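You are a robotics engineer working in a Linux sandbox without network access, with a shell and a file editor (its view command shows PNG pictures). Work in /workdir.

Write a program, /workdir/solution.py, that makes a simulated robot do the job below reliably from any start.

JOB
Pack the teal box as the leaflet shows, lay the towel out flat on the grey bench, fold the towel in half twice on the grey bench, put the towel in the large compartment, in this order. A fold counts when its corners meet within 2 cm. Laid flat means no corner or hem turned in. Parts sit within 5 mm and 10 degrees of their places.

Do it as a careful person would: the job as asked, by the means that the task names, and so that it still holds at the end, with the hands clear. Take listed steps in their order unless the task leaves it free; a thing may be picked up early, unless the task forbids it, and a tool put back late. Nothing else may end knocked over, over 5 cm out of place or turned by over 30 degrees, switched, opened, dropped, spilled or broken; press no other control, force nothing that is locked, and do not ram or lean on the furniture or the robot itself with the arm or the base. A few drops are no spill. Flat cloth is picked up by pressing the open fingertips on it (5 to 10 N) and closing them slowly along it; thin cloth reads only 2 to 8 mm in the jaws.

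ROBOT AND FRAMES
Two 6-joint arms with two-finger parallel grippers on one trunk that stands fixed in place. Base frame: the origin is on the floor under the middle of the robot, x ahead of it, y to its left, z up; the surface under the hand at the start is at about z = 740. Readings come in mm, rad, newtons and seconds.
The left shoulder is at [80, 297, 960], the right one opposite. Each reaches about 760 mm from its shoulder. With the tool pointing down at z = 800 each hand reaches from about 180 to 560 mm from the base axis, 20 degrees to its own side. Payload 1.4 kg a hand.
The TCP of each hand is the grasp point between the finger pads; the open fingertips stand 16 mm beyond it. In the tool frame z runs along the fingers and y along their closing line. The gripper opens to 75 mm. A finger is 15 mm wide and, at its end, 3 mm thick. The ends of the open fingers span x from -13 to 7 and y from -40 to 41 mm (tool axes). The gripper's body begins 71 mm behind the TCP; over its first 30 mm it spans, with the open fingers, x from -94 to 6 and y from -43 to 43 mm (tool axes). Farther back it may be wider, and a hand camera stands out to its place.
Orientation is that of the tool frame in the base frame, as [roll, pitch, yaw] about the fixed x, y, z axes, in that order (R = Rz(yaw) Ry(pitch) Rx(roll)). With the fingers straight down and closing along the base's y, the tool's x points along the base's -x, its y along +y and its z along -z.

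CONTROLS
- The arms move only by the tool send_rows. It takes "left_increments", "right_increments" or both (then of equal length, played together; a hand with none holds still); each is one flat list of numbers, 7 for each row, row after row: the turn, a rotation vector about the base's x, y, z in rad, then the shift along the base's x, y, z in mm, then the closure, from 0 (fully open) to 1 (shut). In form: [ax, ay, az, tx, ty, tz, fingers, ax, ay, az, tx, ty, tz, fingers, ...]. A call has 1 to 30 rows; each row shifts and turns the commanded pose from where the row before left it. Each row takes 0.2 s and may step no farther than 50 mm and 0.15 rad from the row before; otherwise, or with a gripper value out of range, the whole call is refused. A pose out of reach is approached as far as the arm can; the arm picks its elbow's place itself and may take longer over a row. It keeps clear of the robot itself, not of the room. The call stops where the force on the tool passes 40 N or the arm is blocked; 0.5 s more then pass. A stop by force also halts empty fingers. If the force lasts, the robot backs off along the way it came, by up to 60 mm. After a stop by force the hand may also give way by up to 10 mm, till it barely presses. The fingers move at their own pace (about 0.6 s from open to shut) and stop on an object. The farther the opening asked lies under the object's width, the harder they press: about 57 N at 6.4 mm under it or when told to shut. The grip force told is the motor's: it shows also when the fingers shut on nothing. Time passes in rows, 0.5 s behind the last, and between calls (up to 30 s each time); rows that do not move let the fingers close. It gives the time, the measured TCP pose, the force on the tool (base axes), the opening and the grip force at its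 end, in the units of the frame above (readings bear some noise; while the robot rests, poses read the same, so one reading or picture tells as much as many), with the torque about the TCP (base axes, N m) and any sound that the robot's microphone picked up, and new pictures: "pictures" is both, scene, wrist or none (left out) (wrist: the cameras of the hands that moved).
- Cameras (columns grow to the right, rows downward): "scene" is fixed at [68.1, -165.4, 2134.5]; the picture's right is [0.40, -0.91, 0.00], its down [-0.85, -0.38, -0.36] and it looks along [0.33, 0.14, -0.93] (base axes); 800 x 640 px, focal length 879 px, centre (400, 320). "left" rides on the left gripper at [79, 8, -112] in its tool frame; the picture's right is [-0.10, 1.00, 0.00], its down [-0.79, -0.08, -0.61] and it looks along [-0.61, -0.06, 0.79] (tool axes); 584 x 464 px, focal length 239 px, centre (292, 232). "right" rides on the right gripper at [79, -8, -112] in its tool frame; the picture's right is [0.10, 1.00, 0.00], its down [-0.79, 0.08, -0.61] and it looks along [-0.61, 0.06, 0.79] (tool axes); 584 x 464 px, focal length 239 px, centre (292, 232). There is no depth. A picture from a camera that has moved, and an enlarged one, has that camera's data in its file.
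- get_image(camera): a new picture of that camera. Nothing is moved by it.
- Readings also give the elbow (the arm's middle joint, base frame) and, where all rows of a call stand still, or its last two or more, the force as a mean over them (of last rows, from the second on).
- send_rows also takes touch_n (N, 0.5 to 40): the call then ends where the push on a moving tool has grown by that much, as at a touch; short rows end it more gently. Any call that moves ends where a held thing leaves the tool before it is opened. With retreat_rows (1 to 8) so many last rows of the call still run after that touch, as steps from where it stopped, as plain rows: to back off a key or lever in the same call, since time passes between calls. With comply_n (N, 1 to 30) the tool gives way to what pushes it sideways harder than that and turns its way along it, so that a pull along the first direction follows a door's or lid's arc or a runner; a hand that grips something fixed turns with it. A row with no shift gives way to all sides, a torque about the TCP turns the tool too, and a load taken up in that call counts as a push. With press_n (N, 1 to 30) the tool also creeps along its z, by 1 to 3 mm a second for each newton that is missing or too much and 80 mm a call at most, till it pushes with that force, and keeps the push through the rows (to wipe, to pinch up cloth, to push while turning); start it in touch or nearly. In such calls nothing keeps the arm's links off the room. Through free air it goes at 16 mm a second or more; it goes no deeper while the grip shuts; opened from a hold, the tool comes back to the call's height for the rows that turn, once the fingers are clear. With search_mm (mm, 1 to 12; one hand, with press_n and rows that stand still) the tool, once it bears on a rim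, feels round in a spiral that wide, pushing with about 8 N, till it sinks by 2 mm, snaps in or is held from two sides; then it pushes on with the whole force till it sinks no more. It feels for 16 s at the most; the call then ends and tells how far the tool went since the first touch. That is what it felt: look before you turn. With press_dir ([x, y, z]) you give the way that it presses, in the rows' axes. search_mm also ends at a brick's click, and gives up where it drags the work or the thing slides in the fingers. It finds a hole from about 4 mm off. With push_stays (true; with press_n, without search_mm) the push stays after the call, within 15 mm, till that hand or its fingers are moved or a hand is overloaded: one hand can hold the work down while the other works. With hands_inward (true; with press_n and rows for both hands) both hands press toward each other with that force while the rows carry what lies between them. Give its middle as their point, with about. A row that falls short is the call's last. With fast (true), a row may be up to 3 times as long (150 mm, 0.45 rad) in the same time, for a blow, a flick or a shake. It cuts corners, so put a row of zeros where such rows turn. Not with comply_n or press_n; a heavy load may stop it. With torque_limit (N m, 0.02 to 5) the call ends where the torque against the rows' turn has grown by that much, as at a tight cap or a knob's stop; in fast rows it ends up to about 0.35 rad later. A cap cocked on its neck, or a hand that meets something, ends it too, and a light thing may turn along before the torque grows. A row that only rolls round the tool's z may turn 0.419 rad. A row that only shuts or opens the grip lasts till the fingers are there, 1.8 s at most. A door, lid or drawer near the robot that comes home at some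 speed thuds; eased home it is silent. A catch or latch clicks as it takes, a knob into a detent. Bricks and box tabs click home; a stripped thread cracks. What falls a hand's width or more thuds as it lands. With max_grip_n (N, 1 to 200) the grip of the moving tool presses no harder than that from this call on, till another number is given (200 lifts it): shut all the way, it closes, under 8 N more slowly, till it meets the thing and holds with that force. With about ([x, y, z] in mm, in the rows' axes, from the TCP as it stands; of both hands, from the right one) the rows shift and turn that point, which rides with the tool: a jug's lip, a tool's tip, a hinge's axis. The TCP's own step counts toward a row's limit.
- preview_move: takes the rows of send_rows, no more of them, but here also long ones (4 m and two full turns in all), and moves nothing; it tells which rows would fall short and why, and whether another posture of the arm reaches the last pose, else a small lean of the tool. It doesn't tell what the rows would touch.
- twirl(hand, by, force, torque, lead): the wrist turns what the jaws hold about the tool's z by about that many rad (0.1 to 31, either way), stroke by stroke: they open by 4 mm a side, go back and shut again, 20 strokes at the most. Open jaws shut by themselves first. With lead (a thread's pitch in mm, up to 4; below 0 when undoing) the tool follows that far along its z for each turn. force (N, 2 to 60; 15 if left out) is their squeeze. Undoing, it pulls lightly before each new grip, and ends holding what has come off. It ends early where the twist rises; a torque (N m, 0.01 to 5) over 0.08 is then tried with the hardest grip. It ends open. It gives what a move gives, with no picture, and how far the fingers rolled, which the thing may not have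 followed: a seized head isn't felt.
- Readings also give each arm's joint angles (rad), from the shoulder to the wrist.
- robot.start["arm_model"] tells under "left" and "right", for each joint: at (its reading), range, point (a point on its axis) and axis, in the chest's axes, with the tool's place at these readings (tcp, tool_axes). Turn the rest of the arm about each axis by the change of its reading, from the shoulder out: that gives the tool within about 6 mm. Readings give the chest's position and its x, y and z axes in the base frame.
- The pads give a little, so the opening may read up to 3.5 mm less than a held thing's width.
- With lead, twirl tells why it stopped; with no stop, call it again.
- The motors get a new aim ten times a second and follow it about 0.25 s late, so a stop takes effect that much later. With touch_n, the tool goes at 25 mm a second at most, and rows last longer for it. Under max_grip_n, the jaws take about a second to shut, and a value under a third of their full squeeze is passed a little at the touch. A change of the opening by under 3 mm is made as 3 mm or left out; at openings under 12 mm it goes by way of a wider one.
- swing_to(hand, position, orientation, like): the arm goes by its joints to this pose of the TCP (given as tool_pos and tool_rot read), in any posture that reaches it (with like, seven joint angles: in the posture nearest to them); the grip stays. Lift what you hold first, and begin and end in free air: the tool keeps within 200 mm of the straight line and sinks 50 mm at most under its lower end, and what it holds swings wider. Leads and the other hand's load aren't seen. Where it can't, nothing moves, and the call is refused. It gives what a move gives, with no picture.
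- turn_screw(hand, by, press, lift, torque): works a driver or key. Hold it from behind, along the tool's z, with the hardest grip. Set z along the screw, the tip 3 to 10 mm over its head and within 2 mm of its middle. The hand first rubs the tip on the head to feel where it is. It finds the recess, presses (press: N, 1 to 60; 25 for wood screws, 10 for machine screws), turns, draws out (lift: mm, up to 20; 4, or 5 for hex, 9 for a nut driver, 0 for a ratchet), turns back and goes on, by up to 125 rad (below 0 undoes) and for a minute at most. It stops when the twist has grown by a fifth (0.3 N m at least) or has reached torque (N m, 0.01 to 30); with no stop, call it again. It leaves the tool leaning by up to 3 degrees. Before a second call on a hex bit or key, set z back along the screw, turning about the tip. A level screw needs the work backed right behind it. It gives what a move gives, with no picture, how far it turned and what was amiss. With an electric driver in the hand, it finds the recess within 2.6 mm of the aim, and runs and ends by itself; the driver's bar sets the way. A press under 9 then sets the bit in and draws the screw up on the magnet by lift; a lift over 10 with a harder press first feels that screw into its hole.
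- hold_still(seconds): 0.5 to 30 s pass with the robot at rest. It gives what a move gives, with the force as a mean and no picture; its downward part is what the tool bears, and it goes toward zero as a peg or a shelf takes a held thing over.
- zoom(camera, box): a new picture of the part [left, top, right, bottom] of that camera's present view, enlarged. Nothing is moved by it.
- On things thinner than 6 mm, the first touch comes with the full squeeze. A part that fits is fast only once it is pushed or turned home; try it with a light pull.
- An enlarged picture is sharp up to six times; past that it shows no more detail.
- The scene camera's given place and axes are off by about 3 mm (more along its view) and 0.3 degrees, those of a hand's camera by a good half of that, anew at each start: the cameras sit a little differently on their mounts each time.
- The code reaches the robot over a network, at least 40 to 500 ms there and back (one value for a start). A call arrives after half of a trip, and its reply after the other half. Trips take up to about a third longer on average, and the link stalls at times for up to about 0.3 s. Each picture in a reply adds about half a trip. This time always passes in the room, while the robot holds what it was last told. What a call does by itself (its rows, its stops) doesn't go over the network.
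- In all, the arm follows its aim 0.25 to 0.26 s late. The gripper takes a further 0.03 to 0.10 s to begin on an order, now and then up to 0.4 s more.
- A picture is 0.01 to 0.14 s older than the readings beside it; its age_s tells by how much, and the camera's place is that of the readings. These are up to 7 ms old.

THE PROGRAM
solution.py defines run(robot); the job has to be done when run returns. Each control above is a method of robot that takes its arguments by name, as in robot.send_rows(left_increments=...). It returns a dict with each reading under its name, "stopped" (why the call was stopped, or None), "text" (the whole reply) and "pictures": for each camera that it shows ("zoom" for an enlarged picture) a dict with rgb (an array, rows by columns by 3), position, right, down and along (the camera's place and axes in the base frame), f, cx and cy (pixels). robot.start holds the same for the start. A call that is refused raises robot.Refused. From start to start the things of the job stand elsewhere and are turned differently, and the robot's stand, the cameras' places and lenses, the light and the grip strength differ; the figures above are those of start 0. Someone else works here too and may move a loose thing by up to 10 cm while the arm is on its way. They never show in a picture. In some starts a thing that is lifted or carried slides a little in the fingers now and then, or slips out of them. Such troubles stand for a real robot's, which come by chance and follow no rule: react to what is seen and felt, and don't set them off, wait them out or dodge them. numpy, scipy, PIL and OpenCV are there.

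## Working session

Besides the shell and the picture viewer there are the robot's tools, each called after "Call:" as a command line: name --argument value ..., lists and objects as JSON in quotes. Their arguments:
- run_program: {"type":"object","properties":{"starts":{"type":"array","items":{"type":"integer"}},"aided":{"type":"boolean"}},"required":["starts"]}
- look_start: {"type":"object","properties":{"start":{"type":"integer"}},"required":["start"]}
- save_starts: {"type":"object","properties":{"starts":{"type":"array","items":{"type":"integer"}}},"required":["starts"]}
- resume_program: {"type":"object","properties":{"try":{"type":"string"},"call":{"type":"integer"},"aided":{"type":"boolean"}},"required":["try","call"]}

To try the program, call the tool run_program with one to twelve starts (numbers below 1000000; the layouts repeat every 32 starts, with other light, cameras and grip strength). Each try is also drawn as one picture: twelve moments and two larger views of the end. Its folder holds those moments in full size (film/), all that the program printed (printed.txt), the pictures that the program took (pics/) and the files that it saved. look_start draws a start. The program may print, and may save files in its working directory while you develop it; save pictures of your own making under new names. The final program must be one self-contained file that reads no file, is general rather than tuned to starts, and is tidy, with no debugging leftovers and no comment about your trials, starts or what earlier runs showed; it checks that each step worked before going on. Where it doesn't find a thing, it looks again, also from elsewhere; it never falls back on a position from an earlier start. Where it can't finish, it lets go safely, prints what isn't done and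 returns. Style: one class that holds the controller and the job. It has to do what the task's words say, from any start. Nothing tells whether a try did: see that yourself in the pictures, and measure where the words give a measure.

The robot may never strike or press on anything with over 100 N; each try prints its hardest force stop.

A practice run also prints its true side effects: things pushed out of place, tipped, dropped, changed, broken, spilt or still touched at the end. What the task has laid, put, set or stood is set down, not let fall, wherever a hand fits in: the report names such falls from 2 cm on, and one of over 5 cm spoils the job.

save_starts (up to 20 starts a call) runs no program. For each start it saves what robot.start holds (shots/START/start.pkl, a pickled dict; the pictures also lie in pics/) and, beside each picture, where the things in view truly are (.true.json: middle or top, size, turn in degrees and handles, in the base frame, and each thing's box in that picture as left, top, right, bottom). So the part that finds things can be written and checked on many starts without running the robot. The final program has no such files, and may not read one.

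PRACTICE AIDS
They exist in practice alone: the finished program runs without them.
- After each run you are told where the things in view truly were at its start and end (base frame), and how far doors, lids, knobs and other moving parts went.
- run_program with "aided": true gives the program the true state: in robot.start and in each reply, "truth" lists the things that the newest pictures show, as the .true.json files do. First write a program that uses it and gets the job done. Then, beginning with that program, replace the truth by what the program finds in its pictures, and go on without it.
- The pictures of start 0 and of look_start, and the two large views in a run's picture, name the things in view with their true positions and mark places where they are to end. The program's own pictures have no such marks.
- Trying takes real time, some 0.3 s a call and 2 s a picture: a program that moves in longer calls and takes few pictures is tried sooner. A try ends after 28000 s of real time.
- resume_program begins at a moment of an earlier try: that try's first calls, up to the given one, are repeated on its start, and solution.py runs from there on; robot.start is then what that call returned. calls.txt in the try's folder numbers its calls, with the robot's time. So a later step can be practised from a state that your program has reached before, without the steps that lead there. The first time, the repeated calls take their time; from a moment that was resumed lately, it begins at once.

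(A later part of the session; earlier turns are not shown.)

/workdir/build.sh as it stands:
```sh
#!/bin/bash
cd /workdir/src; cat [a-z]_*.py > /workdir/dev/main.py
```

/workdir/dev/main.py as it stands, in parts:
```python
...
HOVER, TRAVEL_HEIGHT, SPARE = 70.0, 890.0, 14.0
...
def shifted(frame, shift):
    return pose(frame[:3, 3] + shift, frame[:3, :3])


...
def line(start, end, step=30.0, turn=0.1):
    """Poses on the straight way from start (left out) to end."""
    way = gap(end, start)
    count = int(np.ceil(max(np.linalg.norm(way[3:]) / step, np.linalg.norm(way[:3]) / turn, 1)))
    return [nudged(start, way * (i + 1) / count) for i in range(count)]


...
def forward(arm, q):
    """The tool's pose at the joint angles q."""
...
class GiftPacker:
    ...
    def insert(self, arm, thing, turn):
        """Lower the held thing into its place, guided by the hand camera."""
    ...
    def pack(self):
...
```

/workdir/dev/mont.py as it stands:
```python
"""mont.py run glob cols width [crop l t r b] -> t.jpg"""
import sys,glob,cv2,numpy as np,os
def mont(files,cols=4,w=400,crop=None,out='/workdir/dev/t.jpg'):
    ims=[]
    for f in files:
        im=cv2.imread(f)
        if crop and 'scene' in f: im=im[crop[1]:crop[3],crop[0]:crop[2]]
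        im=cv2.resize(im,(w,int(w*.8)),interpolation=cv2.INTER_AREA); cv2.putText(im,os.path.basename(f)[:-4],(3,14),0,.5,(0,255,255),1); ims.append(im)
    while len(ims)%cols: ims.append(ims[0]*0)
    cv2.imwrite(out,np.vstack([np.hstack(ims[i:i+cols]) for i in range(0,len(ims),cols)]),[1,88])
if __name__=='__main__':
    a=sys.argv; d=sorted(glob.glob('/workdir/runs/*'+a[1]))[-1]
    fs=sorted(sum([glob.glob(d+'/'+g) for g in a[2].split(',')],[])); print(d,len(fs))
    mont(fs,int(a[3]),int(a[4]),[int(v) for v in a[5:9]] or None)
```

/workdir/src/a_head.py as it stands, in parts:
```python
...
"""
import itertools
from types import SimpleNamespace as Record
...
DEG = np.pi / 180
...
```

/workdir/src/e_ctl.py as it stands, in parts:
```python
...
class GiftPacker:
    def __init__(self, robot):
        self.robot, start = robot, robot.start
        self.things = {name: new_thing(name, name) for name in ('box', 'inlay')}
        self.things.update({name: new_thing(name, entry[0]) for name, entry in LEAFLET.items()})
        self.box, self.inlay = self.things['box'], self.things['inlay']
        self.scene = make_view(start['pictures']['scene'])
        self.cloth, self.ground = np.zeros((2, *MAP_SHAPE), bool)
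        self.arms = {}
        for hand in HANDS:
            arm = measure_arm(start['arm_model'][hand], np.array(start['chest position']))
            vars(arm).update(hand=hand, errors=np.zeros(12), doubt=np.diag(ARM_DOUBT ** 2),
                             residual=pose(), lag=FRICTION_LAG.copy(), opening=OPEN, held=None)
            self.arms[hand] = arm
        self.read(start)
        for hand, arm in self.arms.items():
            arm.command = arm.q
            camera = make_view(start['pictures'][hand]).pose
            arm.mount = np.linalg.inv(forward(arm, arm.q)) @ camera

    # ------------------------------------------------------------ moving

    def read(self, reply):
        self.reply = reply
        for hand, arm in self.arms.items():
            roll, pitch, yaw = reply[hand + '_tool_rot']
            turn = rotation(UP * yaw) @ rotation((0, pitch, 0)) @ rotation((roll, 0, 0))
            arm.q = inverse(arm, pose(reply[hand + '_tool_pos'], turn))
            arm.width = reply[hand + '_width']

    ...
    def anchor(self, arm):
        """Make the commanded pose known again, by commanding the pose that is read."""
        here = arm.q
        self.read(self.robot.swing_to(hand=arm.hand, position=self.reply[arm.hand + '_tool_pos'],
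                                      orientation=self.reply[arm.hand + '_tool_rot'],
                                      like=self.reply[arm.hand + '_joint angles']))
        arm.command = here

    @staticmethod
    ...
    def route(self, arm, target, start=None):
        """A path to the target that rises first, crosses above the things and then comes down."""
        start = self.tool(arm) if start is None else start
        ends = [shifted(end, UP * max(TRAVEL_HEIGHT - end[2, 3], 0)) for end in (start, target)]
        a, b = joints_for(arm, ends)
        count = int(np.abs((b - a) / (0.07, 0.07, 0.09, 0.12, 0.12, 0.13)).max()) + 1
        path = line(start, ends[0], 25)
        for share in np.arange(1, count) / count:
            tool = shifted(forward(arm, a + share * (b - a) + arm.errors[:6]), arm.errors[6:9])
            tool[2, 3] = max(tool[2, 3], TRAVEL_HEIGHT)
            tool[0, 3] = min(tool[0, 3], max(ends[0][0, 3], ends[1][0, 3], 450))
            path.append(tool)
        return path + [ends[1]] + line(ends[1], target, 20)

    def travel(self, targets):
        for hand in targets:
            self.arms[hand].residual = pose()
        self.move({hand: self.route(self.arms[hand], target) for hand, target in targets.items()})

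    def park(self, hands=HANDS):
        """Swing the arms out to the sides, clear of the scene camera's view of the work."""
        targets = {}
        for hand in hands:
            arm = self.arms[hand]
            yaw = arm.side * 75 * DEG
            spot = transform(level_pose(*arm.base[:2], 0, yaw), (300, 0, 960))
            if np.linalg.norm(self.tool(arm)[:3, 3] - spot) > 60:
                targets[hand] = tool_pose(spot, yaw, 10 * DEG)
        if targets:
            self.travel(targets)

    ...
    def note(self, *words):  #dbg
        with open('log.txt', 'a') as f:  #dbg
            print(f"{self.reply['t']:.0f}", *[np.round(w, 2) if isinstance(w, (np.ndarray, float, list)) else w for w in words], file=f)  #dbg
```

```bash
cd /workdir; for s in 7 1; do cat runs/011_start$s/log.txt runs/011_start$s/calls.txt; done; wc -l dev/main.py src/*
```

```text
3 stop t: 3.1
left_tool_pos: [271.4, 106.8, 974.6]
left_tool_rot: [-3.115, 0.03, 2.843]
left_ft_force: [1.9, -1.1, 1.4]
left_torque: [-0.01, 0.06, 0.02]
left_width: 74.9
left_gripper_force: 0.1
left_joint angles: [0.675, 0.173, 0.0, 1.655, 1.278, 1.557, 0.377]
left_elbow: [110.9, 259.1, 1220.1]
left hand out of reach, approached as far as the arm can: row 4 (row 4: the arm would meet the other arm; short by 4.0 mm and 0.035 rad)
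right_tool_pos: [269.5, -66.7, 957.2]
right_tool_rot: [3.114, 0.039, -2.779]
right_ft_force: [1.7, 1.8, 1.9]
right_torque: [-0.02, -0.01, 0.0]
right_width: 74.9
right_gripper
1 0.9 s swing_to
2 1.7 s swing_to
3 3.1 s send_rows
4 stop t: 4.1
left_tool_pos: [267.3, 88.5, 984.5]
left_tool_rot: [-3.119, 0.038, 2.761]
left_ft_force: [2.0, -1.0, 0.7]
left_torque: [-0.03, 0.05, 0.03]
left_width: 74.9
left_gripper_force: 0.0
left_joint angles: [0.74, 0.206, 0.0, 1.573, 1.318, 1.562, 0.358]
left_elbow: [114.9, 250.0, 1218.2]
left hand out of reach, approached as far as the arm can: row 6 (row 6: the arm would meet the other arm; short by 10.0 mm and 0.07 rad)
right_tool_pos: [206.2, -54.1, 992.7]
right_tool_rot: [3.107, 0.068, -2.557]
right_ft_force: [1.6, 0.9, 1.3]
right_torque: [0.01, 0.05, -0.01]
right_width: 74.9
right_gripper_
1 0.9 s swing_to
2 1.9 s swing_to
3 4.1 s send_rows
4 5.0 s swing_to
  1309 dev/main.py
    53 src/a_head.py
   276 src/b_geom.py
   295 src/c_vis.py
   112 src/d_plan.py
   182 src/e_ctl.py
   185 src/f_see.py
   194 src/g_pack.py
    12 src/z_run.py
  2618 total
```

```bash
cd /workdir; python - <<'E'
s=open('/workdir/src/e_ctl.py').read()
s=s.replace("yaw = arm.side * 75 * DEG","yaw = np.sign(arm.base[1]) * 75 * DEG")
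s=s.replace("""        here = arm.q
        self.read(self.robot.swing_to(hand=arm.hand, position=self.reply[arm.hand + '_tool_pos'],
                                      orientation=self.reply[arm.hand + '_tool_rot'],
                                      like=self.reply[arm.hand + '_joint angles']))
        arm.command = here
""","""        arm.command = arm.q
        with contextlib.suppress(self.robot.Refused):
            self.read(self.robot.swing_to(
                hand=arm.hand, position=self.reply[arm.hand + '_tool_pos'],
                orientation=self.reply[arm.hand + '_tool_rot'],
                like=self.reply[arm.hand + '_joint angles']))
""")
open('/workdir/src/e_ctl.py','w').write(s)
E
sed -i 's/^import itertools/import contextlib\nimport itertools/' src/a_head.py
cat > src/z_run.py <<'E'


def run(robot):
    np.set_printoptions(precision=2, suppress=True, linewidth=200)  #dbg
    job = GiftPacker(robot)
    try:
        for arm in job.arms.values():
            job.anchor(arm)
        job.pack()
    except Exception as e:  #dbg
        import traceback; job.note(traceback.format_exc()); print(repr(e), traceback.extract_tb(e.__traceback__)[-1])  #dbg
    finally:
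        import pickle; pickle.dump(job.trace, open('trace.pkl', 'wb'))  #dbg
        pickle.dump({k: v for k, v in vars(job).items() if k not in ('robot', 'reply', 'scene')}, open('state.pkl', 'wb'))  #dbg
E
./build.sh
```

```text
(no output)
```

Call:
run_program --starts '[7,1]'

```text
start 7: the program ran to its end; ended at 101 s after 31 calls; force stops 0; side effects: none; picture: runs/012_start7/film.png
truly, at the start (base frame, mm): foam inlay middle [506.0, 109.0, 750.0], turned -90.0 degrees; orange lotion bottle middle [280.0, 64.0, 772.0], turned -130.0 degrees; blue lotion bottle middle [610.0, 125.0, 772.0], turned -174.0 degrees; green lotion bottle middle [241.0, 158.0, 772.0], turned 166.0 degrees; red lotion bottle middle [305.0, 135.0, 772.0], turned -177.0 degrees; purple wrapped soap middle [350.0, 165.0, 762.0], turned -90.0 degrees; pink wrapped soap middle [385.0, 103.0, 762.0], turned -7.0 degrees; cream wrapped soap middle [412.0, 181.0, 762.0], turned 151.0 degrees; towel middle [370.0, -147.0, 762.0], its own corners [[283.0, -89.0, 760.0], [412.0, -129.0, 742.0], [396.0, -69.0, 743.0], [277.0, -243.0, 743.0]], 26% lying open; grey bench top [545.0, -280.0, 740.0], turned -90.0 degrees; large compartment top [342.0, 330.0, 744.0], turned -90.0 degrees; teal box middle [390.0, 330.0, 758.0], turned -90.0 degrees; yellow t-shirt middle [447.0, -490.0, 762.0], its own corners (two of the hem, then the upper outer ends) [[396.0, -513.0, 743.0], [451.0, -484.0, 742.0], [479.0, -552.0, 741.0], [403.0, -375.0, 741.0]], the middle of its top edge [492.0, -455.0, 742.0], 22% lying open
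truly, at the end (base frame, mm): foam inlay middle [506.0, 109.0, 750.0], turned -90.0 degrees; orange lotion bottle middle [280.0, 64.0, 772.0], turned -130.0 degrees; blue lotion bottle middle [610.0, 125.0, 772.0], turned -174.0 degrees; green lotion bottle middle [241.0, 158.0, 772.0], turned 166.0 degrees; red lotion bottle middle [305.0, 135.0, 772.0], turned -177.0 degrees; purple wrapped soap middle [350.0, 165.0, 762.0], turned -90.0 degrees; pink wrapped soap middle [385.0, 103.0, 762.0], turned -7.0 degrees; cream wrapped soap middle [412.0, 181.0, 762.0], turned 151.0 degrees; towel middle [370.0, -147.0, 762.0], its own corners [[283.0, -89.0, 760.0], [412.0, -129.0, 742.0], [396.0, -69.0, 743.0], [277.0, -243.0, 743.0]], 26% lying open; grey bench top [545.0, -280.0, 740.0], turned -90.0 degrees; large compartment top [342.0, 330.0, 744.0], turned -90.0 degrees; white mailer right inner wall middle [260.0, 571.0, 741.0], turned to 0.0 degrees (shut 90.0, open 0.0); white mailer right wall top middle [260.0, 605.0, 741.0], turned to 0.0 degrees (shut 90.0, open 0.0); white mailer right outer wall middle [260.0, 640.0, 741.0], turned to -0.0 degrees (shut 90.0, open 0.0); white mailer right back ear middle [347.0, 650.0, 741.0], turned to 0.0 degrees (shut 90.0, open 0.0); pink sample box middle [395.0, 555.0, 748.0], turned 0.0 degrees
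truly, parts that move: white mailer right outer wall turns from 90 (shut) to 0 (open) degrees: -0 at the start, -0 to -0 on the way, -0 at the end; white mailer right back ear turns from 90 (shut) to 0 (open) degrees: 0 at the start, 0 to 0 on the way, 0 at the end; white mailer back wall turns from 90 (shut) to 0 (open) degrees: -0 at the start, -0 to -0 on the way, -0 at the end; white mailer right wall top turns from 90 (shut) to 0 (open) degrees: 0 at the start, 0 to 0 on the way, 0 at the end; white mailer right inner wall turns from 90 (shut) to 0 (open) degrees: 0 at the start, 0 to 0 on the way, 0 at the end; white mailer right front ear turns from 90 (shut) to 0 (open) degrees: -0 at the start, -0 to -0 on the way, -0 at the end; white mailer front wall turns from 90 (shut) to 0 (open) degrees: 0 at the start, 0 to 0 on the way, 0 at the end

start 1: the program ran to its end; ended at 112 s after 34 calls; force stops 0; side effects: none; picture: runs/012_start1/film.png
truly, at the start (base frame, mm): foam inlay middle [609.0, 97.0, 750.0], turned -83.0 degrees; orange lotion bottle middle [320.0, 7.0, 772.0], turned -13.0 degrees; blue lotion bottle middle [515.0, 74.0, 772.0], turned -130.0 degrees; green lotion bottle middle [488.0, 140.0, 772.0], turned 9.0 degrees; red lotion bottle middle [395.0, 97.0, 772.0], turned 72.0 degrees; purple wrapped soap middle [434.0, 173.0, 762.0], turned -12.0 degrees; pink wrapped soap middle [322.0, 150.0, 762.0], turned 94.0 degrees; cream wrapped soap middle [367.0, 169.0, 762.0], turned -87.0 degrees; towel middle [447.0, -83.0, 762.0], its own corners [[423.0, -16.0, 775.0], [490.0, -78.0, 742.0], [474.0, -8.0, 743.0], [332.0, -158.0, 743.0]], 24% lying open; grey bench top [645.0, -280.0, 740.0], turned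 -90.0 degrees; large compartment top [442.0, 330.0, 744.0], turned -90.0 degrees; teal box middle [490.0, 330.0, 758.0], turned -90.0 degrees
truly, at the end (base frame, mm): foam inlay middle [609.0, 97.0, 750.0], turned -83.0 degrees; orange lotion bottle middle [320.0, 7.0, 772.0], turned -13.0 degrees; blue lotion bottle middle [515.0, 74.0, 772.0], turned -130.0 degrees; green lotion bottle middle [488.0, 140.0, 772.0], turned 9.0 degrees; red lotion bottle middle [395.0, 97.0, 772.0], turned 72.0 degrees; purple wrapped soap middle [434.0, 173.0, 762.0], turned -12.0 degrees; pink wrapped soap middle [322.0, 150.0, 762.0], turned 94.0 degrees; cream wrapped soap middle [367.0, 169.0, 762.0], turned -87.0 degrees; towel middle [447.0, -83.0, 762.0], its own corners [[423.0, -16.0, 775.0], [490.0, -78.0, 742.0], [474.0, -8.0, 743.0], [332.0, -158.0, 743.0]], 24% lying open; grey bench top [645.0, -280.0, 740.0], turned -90.0 degrees; large compartment top [442.0, 330.0, 744.0], turned -90.0 degrees; white mailer right front ear middle [273.0, 650.0, 741.0], turned to -0.0 degrees (shut 90.0, open 0.0); white mailer front wall middle [272.0, 760.0, 741.0], turned to 0.0 degrees (shut 90.0, open 0.0); white mailer right wall top middle [360.0, 605.0, 741.0], turned to 0.0 degrees (shut 90.0, open 0.0); white mailer right inner wall middle [360.0, 571.0, 741.0], turned to 0.0 degrees (shut 90.0, open 0.0); white mailer right outer wall middle [360.0, 640.0, 741.0], turned to -0.0 degrees (shut 90.0, open 0.0)
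truly, parts that move: white mailer right inner wall turns from 90 (shut) to 0 (open) degrees: 0 at the start, 0 to 0 on the way, 0 at the end; white mailer right lid wing turns from 90 (shut) to 0 (open) degrees: 0 at the start, 0 to 0 on the way, 0 at the end; white mailer tuck flap turns from 90 (shut) to 0 (open) degrees: -0 at the start, -0 to -0 on the way, -0 at the end; white mailer right wall top turns from 90 (shut) to 0 (open) degrees: 0 at the start, 0 to 0 on the way, 0 at the end; white mailer right back ear turns from 90 (shut) to 0 (open) degrees: 0 at the start, 0 to 0 on the way, 0 at the end; white mailer right front ear turns from 90 (shut) to 0 (open) degrees: -0 at the start, -0 to -0 on the way, -0 at the end; white mailer right outer wall turns from 90 (shut) to 0 (open) degrees: -0 at the start, -0 to -0 on the way, -0 at the end; white mailer front wall turns from 90 (shut) to 0 (open) degrees: 0 at the start, 0 to 0 on the way, 0 at the end
```

```bash
cd /workdir; python - <<'E'
s=open('/workdir/src/e_ctl.py').read()
s=s.replace("isinstance(w, (np.ndarray, float, list))","isinstance(w, (np.ndarray, float, np.floating)) or (isinstance(w, list) and w and isinstance(w[0], float))")
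open('/workdir/src/e_ctl.py','w').write(s)
E
./build.sh; grep -v '^ \|^Trace' runs/012_start7/log.txt | cut -c1-260 | tr -s ' '; cat runs/012_start7/calls.txt | tr '\n' ';'
```

```text
8 find box 0.38
8 track box 468 0.95 [387.46 332.46 740. ] [ 0.46 3.46 -0. ]
8 track box 468 0.99 [386.99 331.91 740. ] [-0.47 -0.56 0. ]
8 find inlay 0.88
8 track inlay 419 1.0 [503.54 109.76 750. ] [-1.46 -0.24 0. ]
8 find red 0.58
8 track red 140 0.91 [301.82 136.1 772. ] [-0.94 -0.45 -0. ]
8 find green 0.51
8 track green 140 0.91 [237.41 159.75 772. ] [-0.63 -0.57 -0. ]
8 find blue 0.76
8 track blue 144 1.0 [606.86 125.6 772. ] [-1.07 -0.22 -0. ]
8 find orange 0.61
8 track orange 141 1.0 [276.31 64.89 772. ] [-0.67 -0.03 0. ]
8 find cream 0.78
8 track cream 167 0.81 [410.68 182.79 762. ] [1.14 0.39 0. ]
8 find pink 0.73
8 track pink 132 1.0 [382.33 103.92 762. ] [ 0.02 -0.79 -0. ]
8 find purple 0.72
8 track purple 132 1.0 [347.07 166.53 762. ] [ 0.03 0.22 -0. ]
20 look left [ 0.46 -0.4 -0.08 -3.01 2. -0.21] {'box': (343, 0.79), 'inlay': (401, 1.0), 'red': (147, 0.92), 'green': (79, 0.65), 'blue': (137, 0.8), 'orange': (146, 0.9), 'cream': (135, 0.82), 'pink': (112, 1.0), 'purple': (163, 1.0)}
20 errors [ 0.01 -0.08 0.04 -0.22 0.33 -0.44 -3.64 0.89 -0.18 0.13 0. -0.11] [0.67 0.67 0.8 1.02 0.57 0.55 2.76 2.6 3.64 1.66 1.67 1.66]
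30 look left [ 0.16 0.07 0.17 -0.4 -1.1 -0.5 ] {'box': (24, 0.96), 'inlay': (419, 1.0), 'red': (124, 0.9), 'green': (65, 0.97), 'blue': (141, 1.0), 'orange': (145, 1.0), 'cream': (163, 0.95), 'pink': (166, 1.0), 'purple': (165, 0.97)}
30 errors [ 0.14 0. 0.05 -0.27 0.45 -0.25 -3.88 1.09 -0.22 -0.16 0.2 -0.05] [0.36 0.24 0.77 0.79 0.29 0.38 1.68 2.05 3.57 1.41 1.24 1.5 ]
36 look left [ 0.26 0.05 0.37 1.54 -0.86 -0.42] {'box': (256, 0.87), 'inlay': (410, 1.0), 'blue': (147, 0.92), 'cream': (165, 0.88), 'pink': (84, 0.99), 'purple': (90, 0.99)}
36 errors [ 0.19 0.06 0.26 -0.47 0.57 -0.08 -2.97 1.35 0.41 -0.17 -0.29 -0.51] [0.27 0.19 0.71 0.71 0.2 0.3 1.26 1.91 3.47 0.86 0.9 1.37]
42 look left [-0.46 -0.93 0.21 0.18 0.1 1.46] {'box': (455, 0.73), 'inlay': (310, 0.98), 'red': (133, 0.99), 'green': (133, 0.98), 'blue': (148, 0.93), 'orange': (145, 0.99), 'cream': (81, 0.78), 'pink': (99, 0.94), 'purple': (90, 0.91)}
42 errors [ 0.05 0.06 0.32 -0.57 0.27 -0.19 -3.31 1.15 1.35 -0.4 -0.17 -0.27] [0.19 0.17 0.58 0.64 0.17 0.23 1.01 1.51 2.99 0.83 0.88 1.26]
49 look left [ 0.25 -0.58 0.21 -1.05 0.6 0.37] {'box': (123, 1.0), 'inlay': (419, 1.0), 'red': (147, 0.9), 'green': (146, 0.82), 'blue': (32, 1.0), 'orange': (146, 1.0), 'cream': (133, 0.9), 'pink': (133, 1.0), 'purple': (131, 1.0)}
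49 errors [ 0.18 0.03 0.46 -0.76 0.42 -0.01 -3.35 1.93 2. -0.41 -0.31 -0.11] [0.16 0.16 0.53 0.58 0.14 0.2 0.93 1.14 2.62 0.71 0.78 1.2 ]
66 look right [-0.08 3.69 -2.41 -7.04 -4.72 -2.52] {'box': (427, 0.56), 'inlay': (418, 1.0), 'red': (148, 0.86), 'green': (121, 0.75), 'blue': (146, 0.92), 'cream': (164, 0.82), 'pink': (163, 1.0), 'purple': (134, 0.96)}
66 errors [-0.28 0.11 0.26 1.81 -0.6 3.58 2.16 -2.38 -0.31 0.04 -0.14 -0. ] [0.59 0.6 0.83 0.93 0.53 0.51 4.02 3.56 4.11 1.67 1.67 1.67]
74 look right [-0.16 -0.07 -0.24 0.5 0.1 -0.4 ] {'box': (399, 0.79), 'inlay': (177, 0.97), 'red': (146, 1.0), 'green': (118, 0.97), 'orange': (145, 0.94), 'cream': (163, 0.91), 'pink': (164, 1.0), 'purple': (121, 0.95)}
74 errors [-0.27 0.24 0.34 1.59 -0.5 3.69 2.32 -2.39 0.55 0.08 -0.26 -0.15] [0.4 0.44 0.71 0.68 0.29 0.4 2.95 2.74 3.45 1.36 1.3 1.48]
81 look right [ 0.45 -0.25 -0.26 -0.99 1.68 -1.66] {'box': (303, 0.61), 'inlay': (395, 1.0), 'red': (151, 0.82), 'green': (43, 0.6), 'blue': (129, 0.95), 'orange': (119, 0.79), 'cream': (116, 0.74), 'pink': (124, 1.0), 'purple': (135, 1.0)}
81 errors [-0.14 0.46 0.26 1.29 -0.36 3.96 2.45 -3.06 0.95 0.53 -0.18 -0.71] [0.28 0.4 0.59 0.61 0.2 0.28 2.27 1.91 3.37 1.19 0.86 1.34]
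86 look right [ 0.16 -0.22 0.24 -0.72 0.93 1.23] {'box': (395, 0.48), 'inlay': (392, 1.0), 'red': (123, 0.89), 'green': (148, 0.89), 'blue': (146, 0.95), 'orange': (149, 0.95), 'cream': (109, 0.72), 'pink': (165, 1.0), 'purple': (134, 0.68)}
86 errors [-0.26 0.66 0.23 1.06 -0.42 3.79 1.02 -3.15 2.57 0.33 -0.1 -0.37] [0.24 0.27 0.5 0.52 0.18 0.24 1.87 1.56 2.82 1.17 0.8 1.3 ]
92 look right [-0.18 0.1 -0.4 0.39 0.55 -0.32] {'box': (377, 0.78), 'inlay': (266, 0.99), 'red': (140, 0.93), 'green': (139, 0.96), 'orange': (147, 0.94), 'cream': (153, 0.69), 'pink': (98, 1.0), 'purple': (140, 0.99)}
92 errors [-0.31 0.71 0.28 1. -0.42 3.83 0.76 -2.89 2.68 0.06 -0.18 -0.59] [0.23 0.25 0.47 0.47 0.16 0.23 1.82 1.46 2.78 0.94 0.75 1.17]
101 track box 468 1.0 [386.99 331.87 740. ] [-0. -0.03 0. ]
101 track inlay 419 1.0 [503.54 109.76 750. ] [-0. -0. 0.]
101 track red 140 0.95 [301.84 136.12 772. ] [ 0.02 0.02 -0. ]
101 track green 140 0.94 [237.47 159.82 772. ] [ 0.05 0.07 -0. ]
101 track blue 144 1.0 [606.82 125.58 772. ] [-0.04 -0.02 -0. ]
101 track orange 141 1.0 [276.26 64.86 772. ] [-0.04 -0.03 0. ]
101 track cream 167 0.79 [410.87 183.4 762. ] [0.19 0.62 0. ]
101 track pink 132 1.0 [382.33 103.88 762. ] [ 0. -0.05 -0. ]
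101 track purple 132 1.0 [347.04 166.5 762. ] [-0.02 -0.03 -0. ]
101 Traceback (most recent call last):
ValueError: setting an array element with a sequence. The requested array has an inhomogeneous shape after 2 dimensions. The detected shape was (1, 4) + inhomogeneous part.

1 0.9 s swing_to;2 1.7 s swing_to;3 8.3 s send_rows;4 8.4 s get_image;5 8.8 s zoom;6 19.9 s send_rows;7 20.0 s get_image;8 30.0 s send_rows;9 30.1 s get_image;10 36.1 s send_rows;11 36.2 s get_image;12 42.2 s send_rows;13 42.4 s get_image;14 49.2 s send_rows;15 49.4 s get_image;16 56.4 s send_rows;17 57.8 s send_rows;18 64.6 s send_rows;19 66.4 s send_rows;20 66.5 s get_image;21 73.9 s send_rows;22 74.0 s get_image;23 80.7 s send_rows;24 80.8 s get_image;25 86.2 s send_rows;26 86.3 s get_image;27 91.5 s send_rows;28 91.6 s get_image;29 98.5 s send_rows;30 100.7 s send_rows;31 100.8 s zoom;
```

```bash
cd /workdir; python - <<'E'
s=open('/workdir/src/e_ctl.py').read()
old=s[s.index("        count = int(np.abs((b - a)"):s.index("    def travel(")]
new='''        path, last = line(start, ends[0], 25), ends[0]
        for share in np.linspace(0, 1, 120)[1:-1]:
            tool = shifted(forward(arm, a + share * (b - a) + arm.errors[:6]), arm.errors[6:9])
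            tool[2, 3] = max(tool[2, 3], TRAVEL_HEIGHT)
            tool[0, 3] = min(tool[0, 3], max(ends[0][0, 3], ends[1][0, 3], 450))
            if len(line(last, tool, 36, 0.105)) > 1:
                path.append(last := tool)
        return path + [ends[1]] + line(ends[1], target, 20)

'''
s=s.replace(old,new)
open('/workdir/src/e_ctl.py','w').write(s)
E
./build.sh
```

```text
(no output)
```

Call:
run_program --starts '[7,1]'

```text
start 7: the program ran to its end; ended at 311 s after 203 calls; force stops 0; side effects: none; picture: runs/013_start7/film.png
truly, at the start (base frame, mm): foam inlay middle [506.0, 109.0, 750.0], turned -90.0 degrees; orange lotion bottle middle [280.0, 64.0, 772.0], turned -130.0 degrees; blue lotion bottle middle [610.0, 125.0, 772.0], turned -174.0 degrees; green lotion bottle middle [241.0, 158.0, 772.0], turned 166.0 degrees; red lotion bottle middle [305.0, 135.0, 772.0], turned -177.0 degrees; purple wrapped soap middle [350.0, 165.0, 762.0], turned -90.0 degrees; pink wrapped soap middle [385.0, 103.0, 762.0], turned -7.0 degrees; cream wrapped soap middle [412.0, 181.0, 762.0], turned 151.0 degrees; towel middle [370.0, -147.0, 762.0], its own corners [[283.0, -89.0, 760.0], [412.0, -129.0, 742.0], [396.0, -69.0, 743.0], [277.0, -243.0, 743.0]], 26% lying open; grey bench top [545.0, -280.0, 740.0], turned -90.0 degrees; large compartment top [342.0, 330.0, 744.0], turned -90.0 degrees; teal box middle [390.0, 330.0, 758.0], turned -90.0 degrees; yellow t-shirt middle [447.0, -490.0, 762.0], its own corners (two of the hem, then the upper outer ends) [[396.0, -513.0, 743.0], [451.0, -484.0, 742.0], [479.0, -552.0, 741.0], [403.0, -375.0, 741.0]], the middle of its top edge [492.0, -455.0, 742.0], 22% lying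 open
truly, at the end (base frame, mm): foam inlay middle [487.0, 324.0, 754.0], turned -91.0 degrees; orange lotion bottle middle [280.0, 64.0, 772.0], turned -130.0 degrees; blue lotion bottle middle [610.0, 125.0, 772.0], turned -174.0 degrees; green lotion bottle middle [241.0, 158.0, 772.0], turned 166.0 degrees; red lotion bottle middle [514.0, 260.0, 777.0], turned 128.0 degrees; purple wrapped soap middle [350.0, 165.0, 762.0], turned -90.0 degrees; pink wrapped soap middle [385.0, 103.0, 762.0], turned -7.0 degrees; cream wrapped soap middle [412.0, 181.0, 762.0], turned 151.0 degrees; towel middle [370.0, -147.0, 762.0], its own corners [[283.0, -89.0, 760.0], [412.0, -129.0, 742.0], [396.0, -69.0, 743.0], [277.0, -243.0, 743.0]], 26% lying open; grey bench top [545.0, -280.0, 740.0], turned -90.0 degrees; large compartment top [338.0, 329.0, 744.0], turned -91.0 degrees; white mailer right inner wall middle [260.0, 571.0, 741.0], turned to 0.0 degrees (shut 90.0, open 0.0); white mailer right wall top middle [260.0, 605.0, 741.0], turned to 0.0 degrees (shut 90.0, open 0.0); white mailer right outer wall middle [260.0, 640.0, 741.0], turned to -0.0 degrees (shut 90.0, open 0.0); white mailer right back ear middle [347.0, 650.0, 741.0], turned to 0.0 degrees (shut 90.0, open 0.0); pink sample box middle [395.0, 555.0, 748.0], turned 0.0 degrees
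truly, parts that move: white mailer right outer wall turns from 90 (shut) to 0 (open) degrees: -0 at the start, -0 to -0 on the way, -0 at the end; white mailer right back ear turns from 90 (shut) to 0 (open) degrees: 0 at the start, 0 to 0 on the way, 0 at the end; white mailer back wall turns from 90 (shut) to 0 (open) degrees: -0 at the start, -0 to -0 on the way, -0 at the end; white mailer right lid wing turns from 90 (shut) to 0 (open) degrees: 0 at the start, 0 to 0 on the way, 0 at the end; white mailer right wall top turns from 90 (shut) to 0 (open) degrees: 0 at the start, 0 to 0 on the way, 0 at the end; white mailer right inner wall turns from 90 (shut) to 0 (open) degrees: 0 at the start, 0 to 0 on the way, 0 at the end; white mailer right front ear turns from 90 (shut) to 0 (open) degrees: -0 at the start, -0 to -0 on the way, -0 at the end; white mailer front wall turns from 90 (shut) to 0 (open) degrees: 0 at the start, 0 to 0 on the way, 0 at the end
the red does not go into its place
no hand reaches the red
the arm was stopped (stopped in row 2 (left hand): the held thing left the tool; the commanded pose is now the measured one)
no hand reaches the red
no hand reaches the red
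no hand reaches the red
Setback('the red is not in its place') <FrameSummary file /workdir/dev/main.py, line 1298 in pack>

start 1: the program ran to its end; ended at 373 s after 239 calls; force stops 0; side effects: none; picture: runs/013_start1/film.png
truly, at the start (base frame, mm): foam inlay middle [609.0, 97.0, 750.0], turned -83.0 degrees; orange lotion bottle middle [320.0, 7.0, 772.0], turned -13.0 degrees; blue lotion bottle middle [515.0, 74.0, 772.0], turned -130.0 degrees; green lotion bottle middle [488.0, 140.0, 772.0], turned 9.0 degrees; red lotion bottle middle [395.0, 97.0, 772.0], turned 72.0 degrees; purple wrapped soap middle [434.0, 173.0, 762.0], turned -12.0 degrees; pink wrapped soap middle [322.0, 150.0, 762.0], turned 94.0 degrees; cream wrapped soap middle [367.0, 169.0, 762.0], turned -87.0 degrees; towel middle [447.0, -83.0, 762.0], its own corners [[423.0, -16.0, 775.0], [490.0, -78.0, 742.0], [474.0, -8.0, 743.0], [332.0, -158.0, 743.0]], 24% lying open; grey bench top [645.0, -280.0, 740.0], turned -90.0 degrees; large compartment top [442.0, 330.0, 744.0], turned -90.0 degrees; teal box middle [490.0, 330.0, 758.0], turned -90.0 degrees
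truly, at the end (base frame, mm): foam inlay middle [585.0, 330.0, 754.0], turned -91.0 degrees; orange lotion bottle middle [320.0, 7.0, 772.0], turned -13.0 degrees; blue lotion bottle middle [515.0, 74.0, 772.0], turned -130.0 degrees; green lotion bottle middle [488.0, 140.0, 772.0], turned 9.0 degrees; red lotion bottle middle [620.0, 250.0, 782.0], turned 108.0 degrees; purple wrapped soap middle [434.0, 173.0, 762.0], turned -12.0 degrees; pink wrapped soap middle [322.0, 150.0, 762.0], turned 94.0 degrees; cream wrapped soap middle [367.0, 169.0, 762.0], turned -87.0 degrees; towel middle [447.0, -83.0, 762.0], its own corners [[423.0, -16.0, 775.0], [490.0, -78.0, 742.0], [474.0, -8.0, 743.0], [332.0, -158.0, 743.0]], 24% lying open; grey bench top [645.0, -280.0, 740.0], turned -90.0 degrees; large compartment top [436.0, 329.0, 744.0], turned -90.0 degrees
truly, parts that move: white mailer right inner wall turns from 90 (shut) to 0 (open) degrees: 0 at the start, 0 to 0 on the way, 0 at the end; white mailer right lid wing turns from 90 (shut) to 0 (open) degrees: 0 at the start, 0 to 0 on the way, 0 at the end; white mailer tuck flap turns from 90 (shut) to 0 (open) degrees: -0 at the start, -0 to -0 on the way, -0 at the end; white mailer right wall top turns from 90 (shut) to 0 (open) degrees: 0 at the start, 0 to 0 on the way, 0 at the end; white mailer right back ear turns from 90 (shut) to 0 (open) degrees: 0 at the start, 0 to 0 on the way, 0 at the end; white mailer right front ear turns from 90 (shut) to 0 (open) degrees: -0 at the start, -0 to -0 on the way, -0 at the end; white mailer front wall turns from 90 (shut) to 0 (open) degrees: 0 at the start, 0 to 0 on the way, 0 at the end; white mailer right outer wall turns from 90 (shut) to 0 (open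) degrees: -0 at the start, -0 to -0 on the way, -0 at the end
the box is not where it was
the arm was stopped (True)
no hand reaches the red
no hand reaches the red
no hand reaches the red
no hand reaches the red
no hand reaches the red
Setback('the red is not in its place') <FrameSummary file /workdir/dev/main.py, line 1298 in pack>
```

```bash
cd /workdir; cat > lg.sh <<'E'
#!/bin/bash
# lg.sh RUNSUFFIX t0 t1 [exclude regex]
d=$(ls -d /workdir/runs/*$1 | tail -1)
awk -v a=$2 -v b=$3 '$1+0>=a && $1+0<=b' $d/log.txt | grep -Ev "${4:-XXXX}" | sed 's/np.int64//g; s/np.float64//g' | tr -s ' ' | tr -d "'" | cut -c1-${5:-200}
E
chmod +x lg.sh; ./lg.sh start7 70 235 'track|errors' 170
```

```text
74 look right [ 0.12 -0.2 0.19 -0.98 0.5 1.75] {box: (393, 0.49), inlay: (395, 1.0), red: (127, 0.93), green: (147, 0.9), blue: (146, 0.95), orange: (150, 0.94), cream: (
78 look right [-0.09 0.17 -0.43 0.6 0.26 -0.19] {box: (380, 0.78), inlay: (261, 0.99), red: (140, 0.95), green: (140, 0.98), orange: (147, 0.98), cream: (153, 0.71), pink
85 plan inlay 2 0.03 [(left, (5), [488.0, 332.0, 753.0], 0)]
85 preview every row is in reach
91 look left [ 0.19 0.12 -0.06 -0.26 0.19 -0.34] {box: (69, 0.87), inlay: (419, 1.0), blue: (87, 0.97)}
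93 settle [3.3]
94 settle [2.6]
95 settle [1.8]
95 look left [ 0.18 0.19 -0.01 -0.19 0.3 0.23] {box: (54, 0.96), inlay: (405, 1.0), blue: (89, 0.91)}
97 settle [2.1]
98 settle [1.]
100 grip 17.3 21.6
100 hold 373 1.0 [-0.04 0.05 -0.03 0.3 1.07 -0.37] 17.3
100 look left [0.02 0.13 0.12 0.81 0.59 0.13] {box: (29, 0.98), blue: (44, 0.8), cream: (11, 1.0)}
106 hold 373 0.99 [-0.15 -2.74 -0.15 0.13 -0.04 1.48] 17.3
106 look left [-0.2 -0.17 0.09 1.1 -0.37 0.15] {box: (96, 0.99), blue: (118, 0.86), cream: (38, 0.97)}
108 settle [4.6]
109 settle [4.4]
110 settle [1.7]
111 settle [1.2]
111 hold 373 0.99 [-0.14 -2.76 -0.15 0.1 -0.03 1.48] 17.3
111 look left [-0.15 -0.06 0.01 0.65 -0.29 0.93] {box: (88, 0.91), blue: (146, 0.88)}
113 settle [3.3]
114 settle [1.2]
114 stage (27, 3, 1) 1.25 [ 0.03 -0.18 -0.21 -0.34 -0.53 0.7 ] [ 0.8 -0.2 1.1]
115 settle [5.3]
116 settle [2.9]
117 settle [2.6]
118 settle [1.3]
118 stage (26, -1.2, 1) 1.28 [-0.42 -0.1 -0.1 0.46 -0.01 0.43] [ 0.3 -0.5 -1.7]
119 stage (25, -1.2, 0.7) 2.32 [-0.1 -0.33 -0.23 0.47 0.67 -1.55] [-1.8 -0.6 -0.2]
120 stage (23, -1, 0.35) 2.16 [ 0.61 -0.14 -0.27 -0.34 -1.02 0.66] [-2.3 -0.9 -0.3]
122 stage (17, -0.5) 1.74 [-0.18 0.32 -0.22 -1.13 0.07 0.14] [-1.5 -0.4 -0.1]
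124 stage (9,) 3.09 [-0.09 -0.11 -0.18 0.58 0.86 2.76] [0.1 0. 1. ]
125 stage (0,) 2.0 [ 0.07 -0.13 -0.19 -0.47 -0.01 1.77] [-0.2 -0.3 3.3]
125 hold 373 0.98 [-0.1 -2.76 -0.08 0.16 -0.03 1.48] 17.3
125 look left [-0.23 0.23 0.03 1.18 0.25 0.52] {box: (199, 0.93), blue: (144, 0.9)}
130 look left [-0.16 0.11 0.17 1.57 -0.46 1.17] {box: (235, 0.99), inlay: (361, 1.0), blue: (144, 0.89), cream: (67, 0.96)}
130 seat inlay [-0.92 1.45 0.76] 0.14
134 plan red 2 0.54 [(left, (18), [508.0, 261.0, 775.0], 0)]
134 preview every row is in reach
141 look left [ 0.27 -0.07 0.05 0.35 0.67 0.73] {box: (135, 0.79), inlay: (86, 1.0), red: (141, 0.86), green: (103, 0.7), blue: (147, 0.93), orange: (146, 0.93), cream: (
143 settle [4.9]
144 settle [2.8]
145 settle [2.7]
146 settle [1.8]
146 look left [ 0.41 0.08 0.07 -0.21 1.06 0.59] {box: (130, 0.85), inlay: (58, 1.0), red: (146, 0.79), green: (142, 0.73), blue: (146, 0.99), orange: (145, 0.87), cream: 
148 settle [2.7]
149 settle [2.3]
150 settle [2.5]
151 settle [3.1]
152 settle [2.4]
155 grip 25.0 20.1
155 hold 112 0.74 [-1.97 -0.29 1.16 0.17 -0.54 0.04] 25.0
155 look left [ 0.34 0.02 0.11 -0.27 0.22 0.44] {box: (126, 0.94), inlay: (34, 1.0), green: (142, 0.73), blue: (146, 0.94), orange: (106, 0.8), cream: (102, 0.7), pink: (
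161 hold 115 0.73 [-0.32 -0.07 0.24 0.07 -0.14 -0.01] 25.0
161 look left [-0.21 0.11 -0.01 0.79 -0.74 -0.15] {box: (136, 0.98), inlay: (283, 1.0), blue: (145, 0.79), cream: (95, 0.92), pink: (5, 1.0)}
163 settle [1.2]
165 settle [2.9]
166 settle [3.5]
167 settle [2.8]
168 settle [1.5]
169 hold 113 0.66 [-0.51 -0.29 0.33 -0.44 -0.04 -0.13] 25.0
169 look left [-0.09 0.08 0.07 1.19 -0.44 -0.01] {box: (143, 1.0), inlay: (256, 1.0), blue: (144, 0.82), cream: (105, 0.94)}
170 settle [5.3]
171 settle [2.7]
172 settle [2.2]
173 settle [1.7]
174 settle [3.3]
176 stage (21,) 2.03 [-0.17 0.07 -0.22 0.02 -0.97 1.68] [0.7 0.3 1.1]
177 stage (17,) 1.39 [ 0.11 -0.26 -0.41 0.44 -0.33 1.09] [0.9 0.1 1.4]
179 stage (11,) 1.37 [-0.03 -0.38 0.09 0.95 0.67 0.11] [ 0.3 -0.4 0.9]
180 stage (5,) 1.73 [ 0.26 -0.26 0.17 0.83 0.59 1.12] [ 0.5 -0.4 1.3]
181 stage (-0.5,) 2.08 [ 0.04 -0.16 0.36 1.07 1.31 0.86] [-0.3 -0.2 2.2]
181 hold 114 0.31 [-0.5 -0.31 0.32 -0.23 -0.06 0.04] 25.0
181 hold 101 0.6 [ 1.74 -16.43 0.92 -2.67 0.2 -5.39] 25.0
181 look left [-0.2 0.2 -0.21 1.35 -1.3 -0.18] {box: (140, 0.99), inlay: (252, 1.0), blue: (101, 0.87), cream: (82, 0.96)}
181 not in [-0.17 -0.23 0.51 0.36 0.2 5.63]
184 hold 101 0.44 [-0.01 0.24 -0.02 1.4 0.18 1.07] 25.0
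184 hold 123 0.77 [ 3.82 14.01 1. 3.43 1.23 3.26] 25.0
184 look left [-0.17 0.02 -0.11 0.84 -1.11 0.33] {box: (141, 0.99), inlay: (262, 1.0), blue: (146, 0.82), cream: (108, 0.91)}
185 settle [3.]
186 settle [1.]
187 settle [0.1]
187 hold 110 0.63 [-2.73 -0.09 1.36 -0. -0.65 -0.03] 25.0
187 hold 113 0.75 [-3.49 1.11 5.07 -0.12 -1.21 -0.17] 25.0
187 look left [-0.21 0.08 -0.09 1.21 -0.55 -0.17] {box: (142, 0.99), inlay: (277, 1.0), blue: (133, 0.86), cream: (85, 0.94)}
189 settle [3.4]
190 settle [3.2]
191 settle [2.8]
192 settle [3.]
193 settle [1.7]
195 stage (21,) 1.64 [-0.08 0.25 0.42 -0.84 0.56 -1.03] [ 0.1 -0.5 0.6]
196 stage (17,) 1.09 [ 0.06 0.01 0.36 -0.44 0.76 -0.42] [0.8 0.3 0.5]
198 stage (11,) 1.92 [-0.03 0.17 -0.55 -0.82 -1.19 0.98] [ 0.2 -0.9 0.5]
199 stage (5,) 1.24 [ 0.33 -0.15 -0.37 -0.92 0.5 -0.24] [ 0.3 -1.4 0.1]
200 stage (-0.5,) 2.35 [-0. 0.07 0.68 -0.86 0.13 2.07] [-2.5 -0.1 1.7]
200 hold 111 0.43 [-0.6 -0.35 0.32 -0.15 0.33 0.13] 25.0
200 hold 120 0.58 [ 5.87 -19.31 -1.9 3.1 3.34 -14.26] 25.0
200 look left [-0.24 0.14 -0.22 1.77 -0.71 -0.02] {box: (143, 0.97), inlay: (254, 1.0), blue: (135, 0.92), cream: (77, 0.88)}
200 not in [-0.24 -0.27 0.53 -8.29 5.04 12.46]
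202 hold 119 0.42 [ 0.4 0.22 -0.05 0.06 -0.25 0.1 ] 25.0
202 hold 117 0.64 [-3.63 16.11 4.36 -1.09 -3.33 10.74] 25.0
202 look left [-0.18 0.14 -0.12 1.65 -0.93 0.51] {box: (156, 0.97), inlay: (273, 1.0), blue: (144, 0.82), cream: (102, 0.87)}
204 settle [4.7]
205 settle [0.9]
206 settle [0.3]
206 hold 115 0.56 [-0.49 -0.1 0.1 -0.24 0.28 0.41] 25.0
206 hold 130 0.6 [ 2.73 -2.81 -2.09 2.8 3.11 -5.38] 25.0
206 look left [-0.26 0.15 -0.23 1.26 -0.57 0.11] {box: (148, 0.97), inlay: (287, 1.0), blue: (144, 0.8), cream: (75, 0.86)}
208 settle [5.9]
209 settle [6.3]
210 settle [6.6]
211 settle [6.6]
212 settle [6.6]
213 hold 126 0.57 [ 0.05 -0.06 -0.08 -0.06 -0.03 0.02] 25.0
213 hold 113 0.67 [-5.12 3.76 -0.17 -4.07 -3. 7.76] 25.0
213 look left [-0.36 0.24 -0.19 0.15 -1.24 -0.29] {box: (133, 0.97), inlay: (283, 1.0), blue: (144, 0.79), cream: (55, 0.97)}
215 settle [6.6]
216 settle [2.8]
217 settle [3.8]
218 settle [1.1]
219 settle [1.4]
220 hold 113 0.65 [ 0.08 0.21 -0. 0.06 -0.01 0.08] 25.0
220 look left [-0.17 0.2 -0.06 1.16 -0.48 -0.1 ] {box: (147, 0.99), inlay: (280, 1.0), blue: (144, 0.83), cream: (86, 0.91)}
222 settle [3.5]
223 settle [3.]
224 settle [1.]
225 settle [1.]
226 settle [5.4]
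228 stage (21,) 1.38 [ 0.21 0.06 -0.11 -0.19 0.49 1.17] [ 0.3 -0.6 -0.1]
229 stage (17,) 1.34 [ 0.15 -0.12 -0.12 0.39 0.47 1.07] [-0.9 0.2 0.7]
230 stage (11,) 1.17 [ 0.15 -0.13 -0.12 -0.76 0.75 -0.32] [-0.1 -0.1 0.5]
232 stage (5,) 1.9 [-0.09 0.14 -0.16 -1.3 -1.08 -0.5 ] [-1.1 1.2 0.4]
233 stage (-0.5,) 2.75 [-0.24 0.05 0.01 -0.32 -0.48 2.58] [-0.9 0.8 3.3]
233 hold 112 0.49 [-0.69 -0.14 0.29 -0.35 0.18 -0.06] 25.0
233 hold 126 0.55 [ 6.46 -12.38 -2.01 5.12 3.13 -4.47] 25.0
233 look left [-0.09 0.19 -0.03 1.4 -0.68 0.04] {box: (143, 0.99), inlay: (251, 1.0), blue: (123, 0.88), cream: (78, 0.85)}
233 not in [-0.2 -0.15 0.52 -6.08 3.8 3.92]
```

```bash
cd /workdir; grep -n "get_image" runs/013_start7/calls.txt | awk -F'[: ]' '$3>95 && $3<185 {printf "%s@%s ", $2,$3}'; python - <<'E'
import sys,glob; sys.path.insert(0,'dev')
from mont import mont
L=[l.split() for l in open('runs/013_start7/calls.txt')]
n=lambda t:[int(l[0]) for l in L if l[3]=='get_image' and abs(float(l[1])-t)<1][0]
mont([f'runs/013_start7/pics/{n(t):03d}_left.png' for t in (100,111,146,155,169,181)],3,584)
E
```

```text
35@95.2 39@100.4 42@106.2 47@111.0 59@125.0 62@129.9 67@141.0 72@146.1 80@155.2 83@160.8 90@168.7 102@181.1 104@183.7 [ WARN:0@0.006] global loadsave.cpp:275 findDecoder imread_('runs/013_start7/pics/039_left.png'): can't open/read file: check file path/integrity
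Traceback (most recent call last):
  File "<stdin>", line 5, in <module>
  File "/workdir/dev/mont.py", line 8, in mont
    im=cv2.resize(im,(w,int(w*.8)),interpolation=cv2.INTER_AREA); cv2.putText(im,os.path.basename(f)[:-4],(3,14),0,.5,(0,255,255),1); ims.append(im)
cv2.error: OpenCV(4.12.0) /io/opencv/modules/imgproc/src/resize.cpp:4208: error: (-215:Assertion failed) !ssize.empty() in function 'resize'
```

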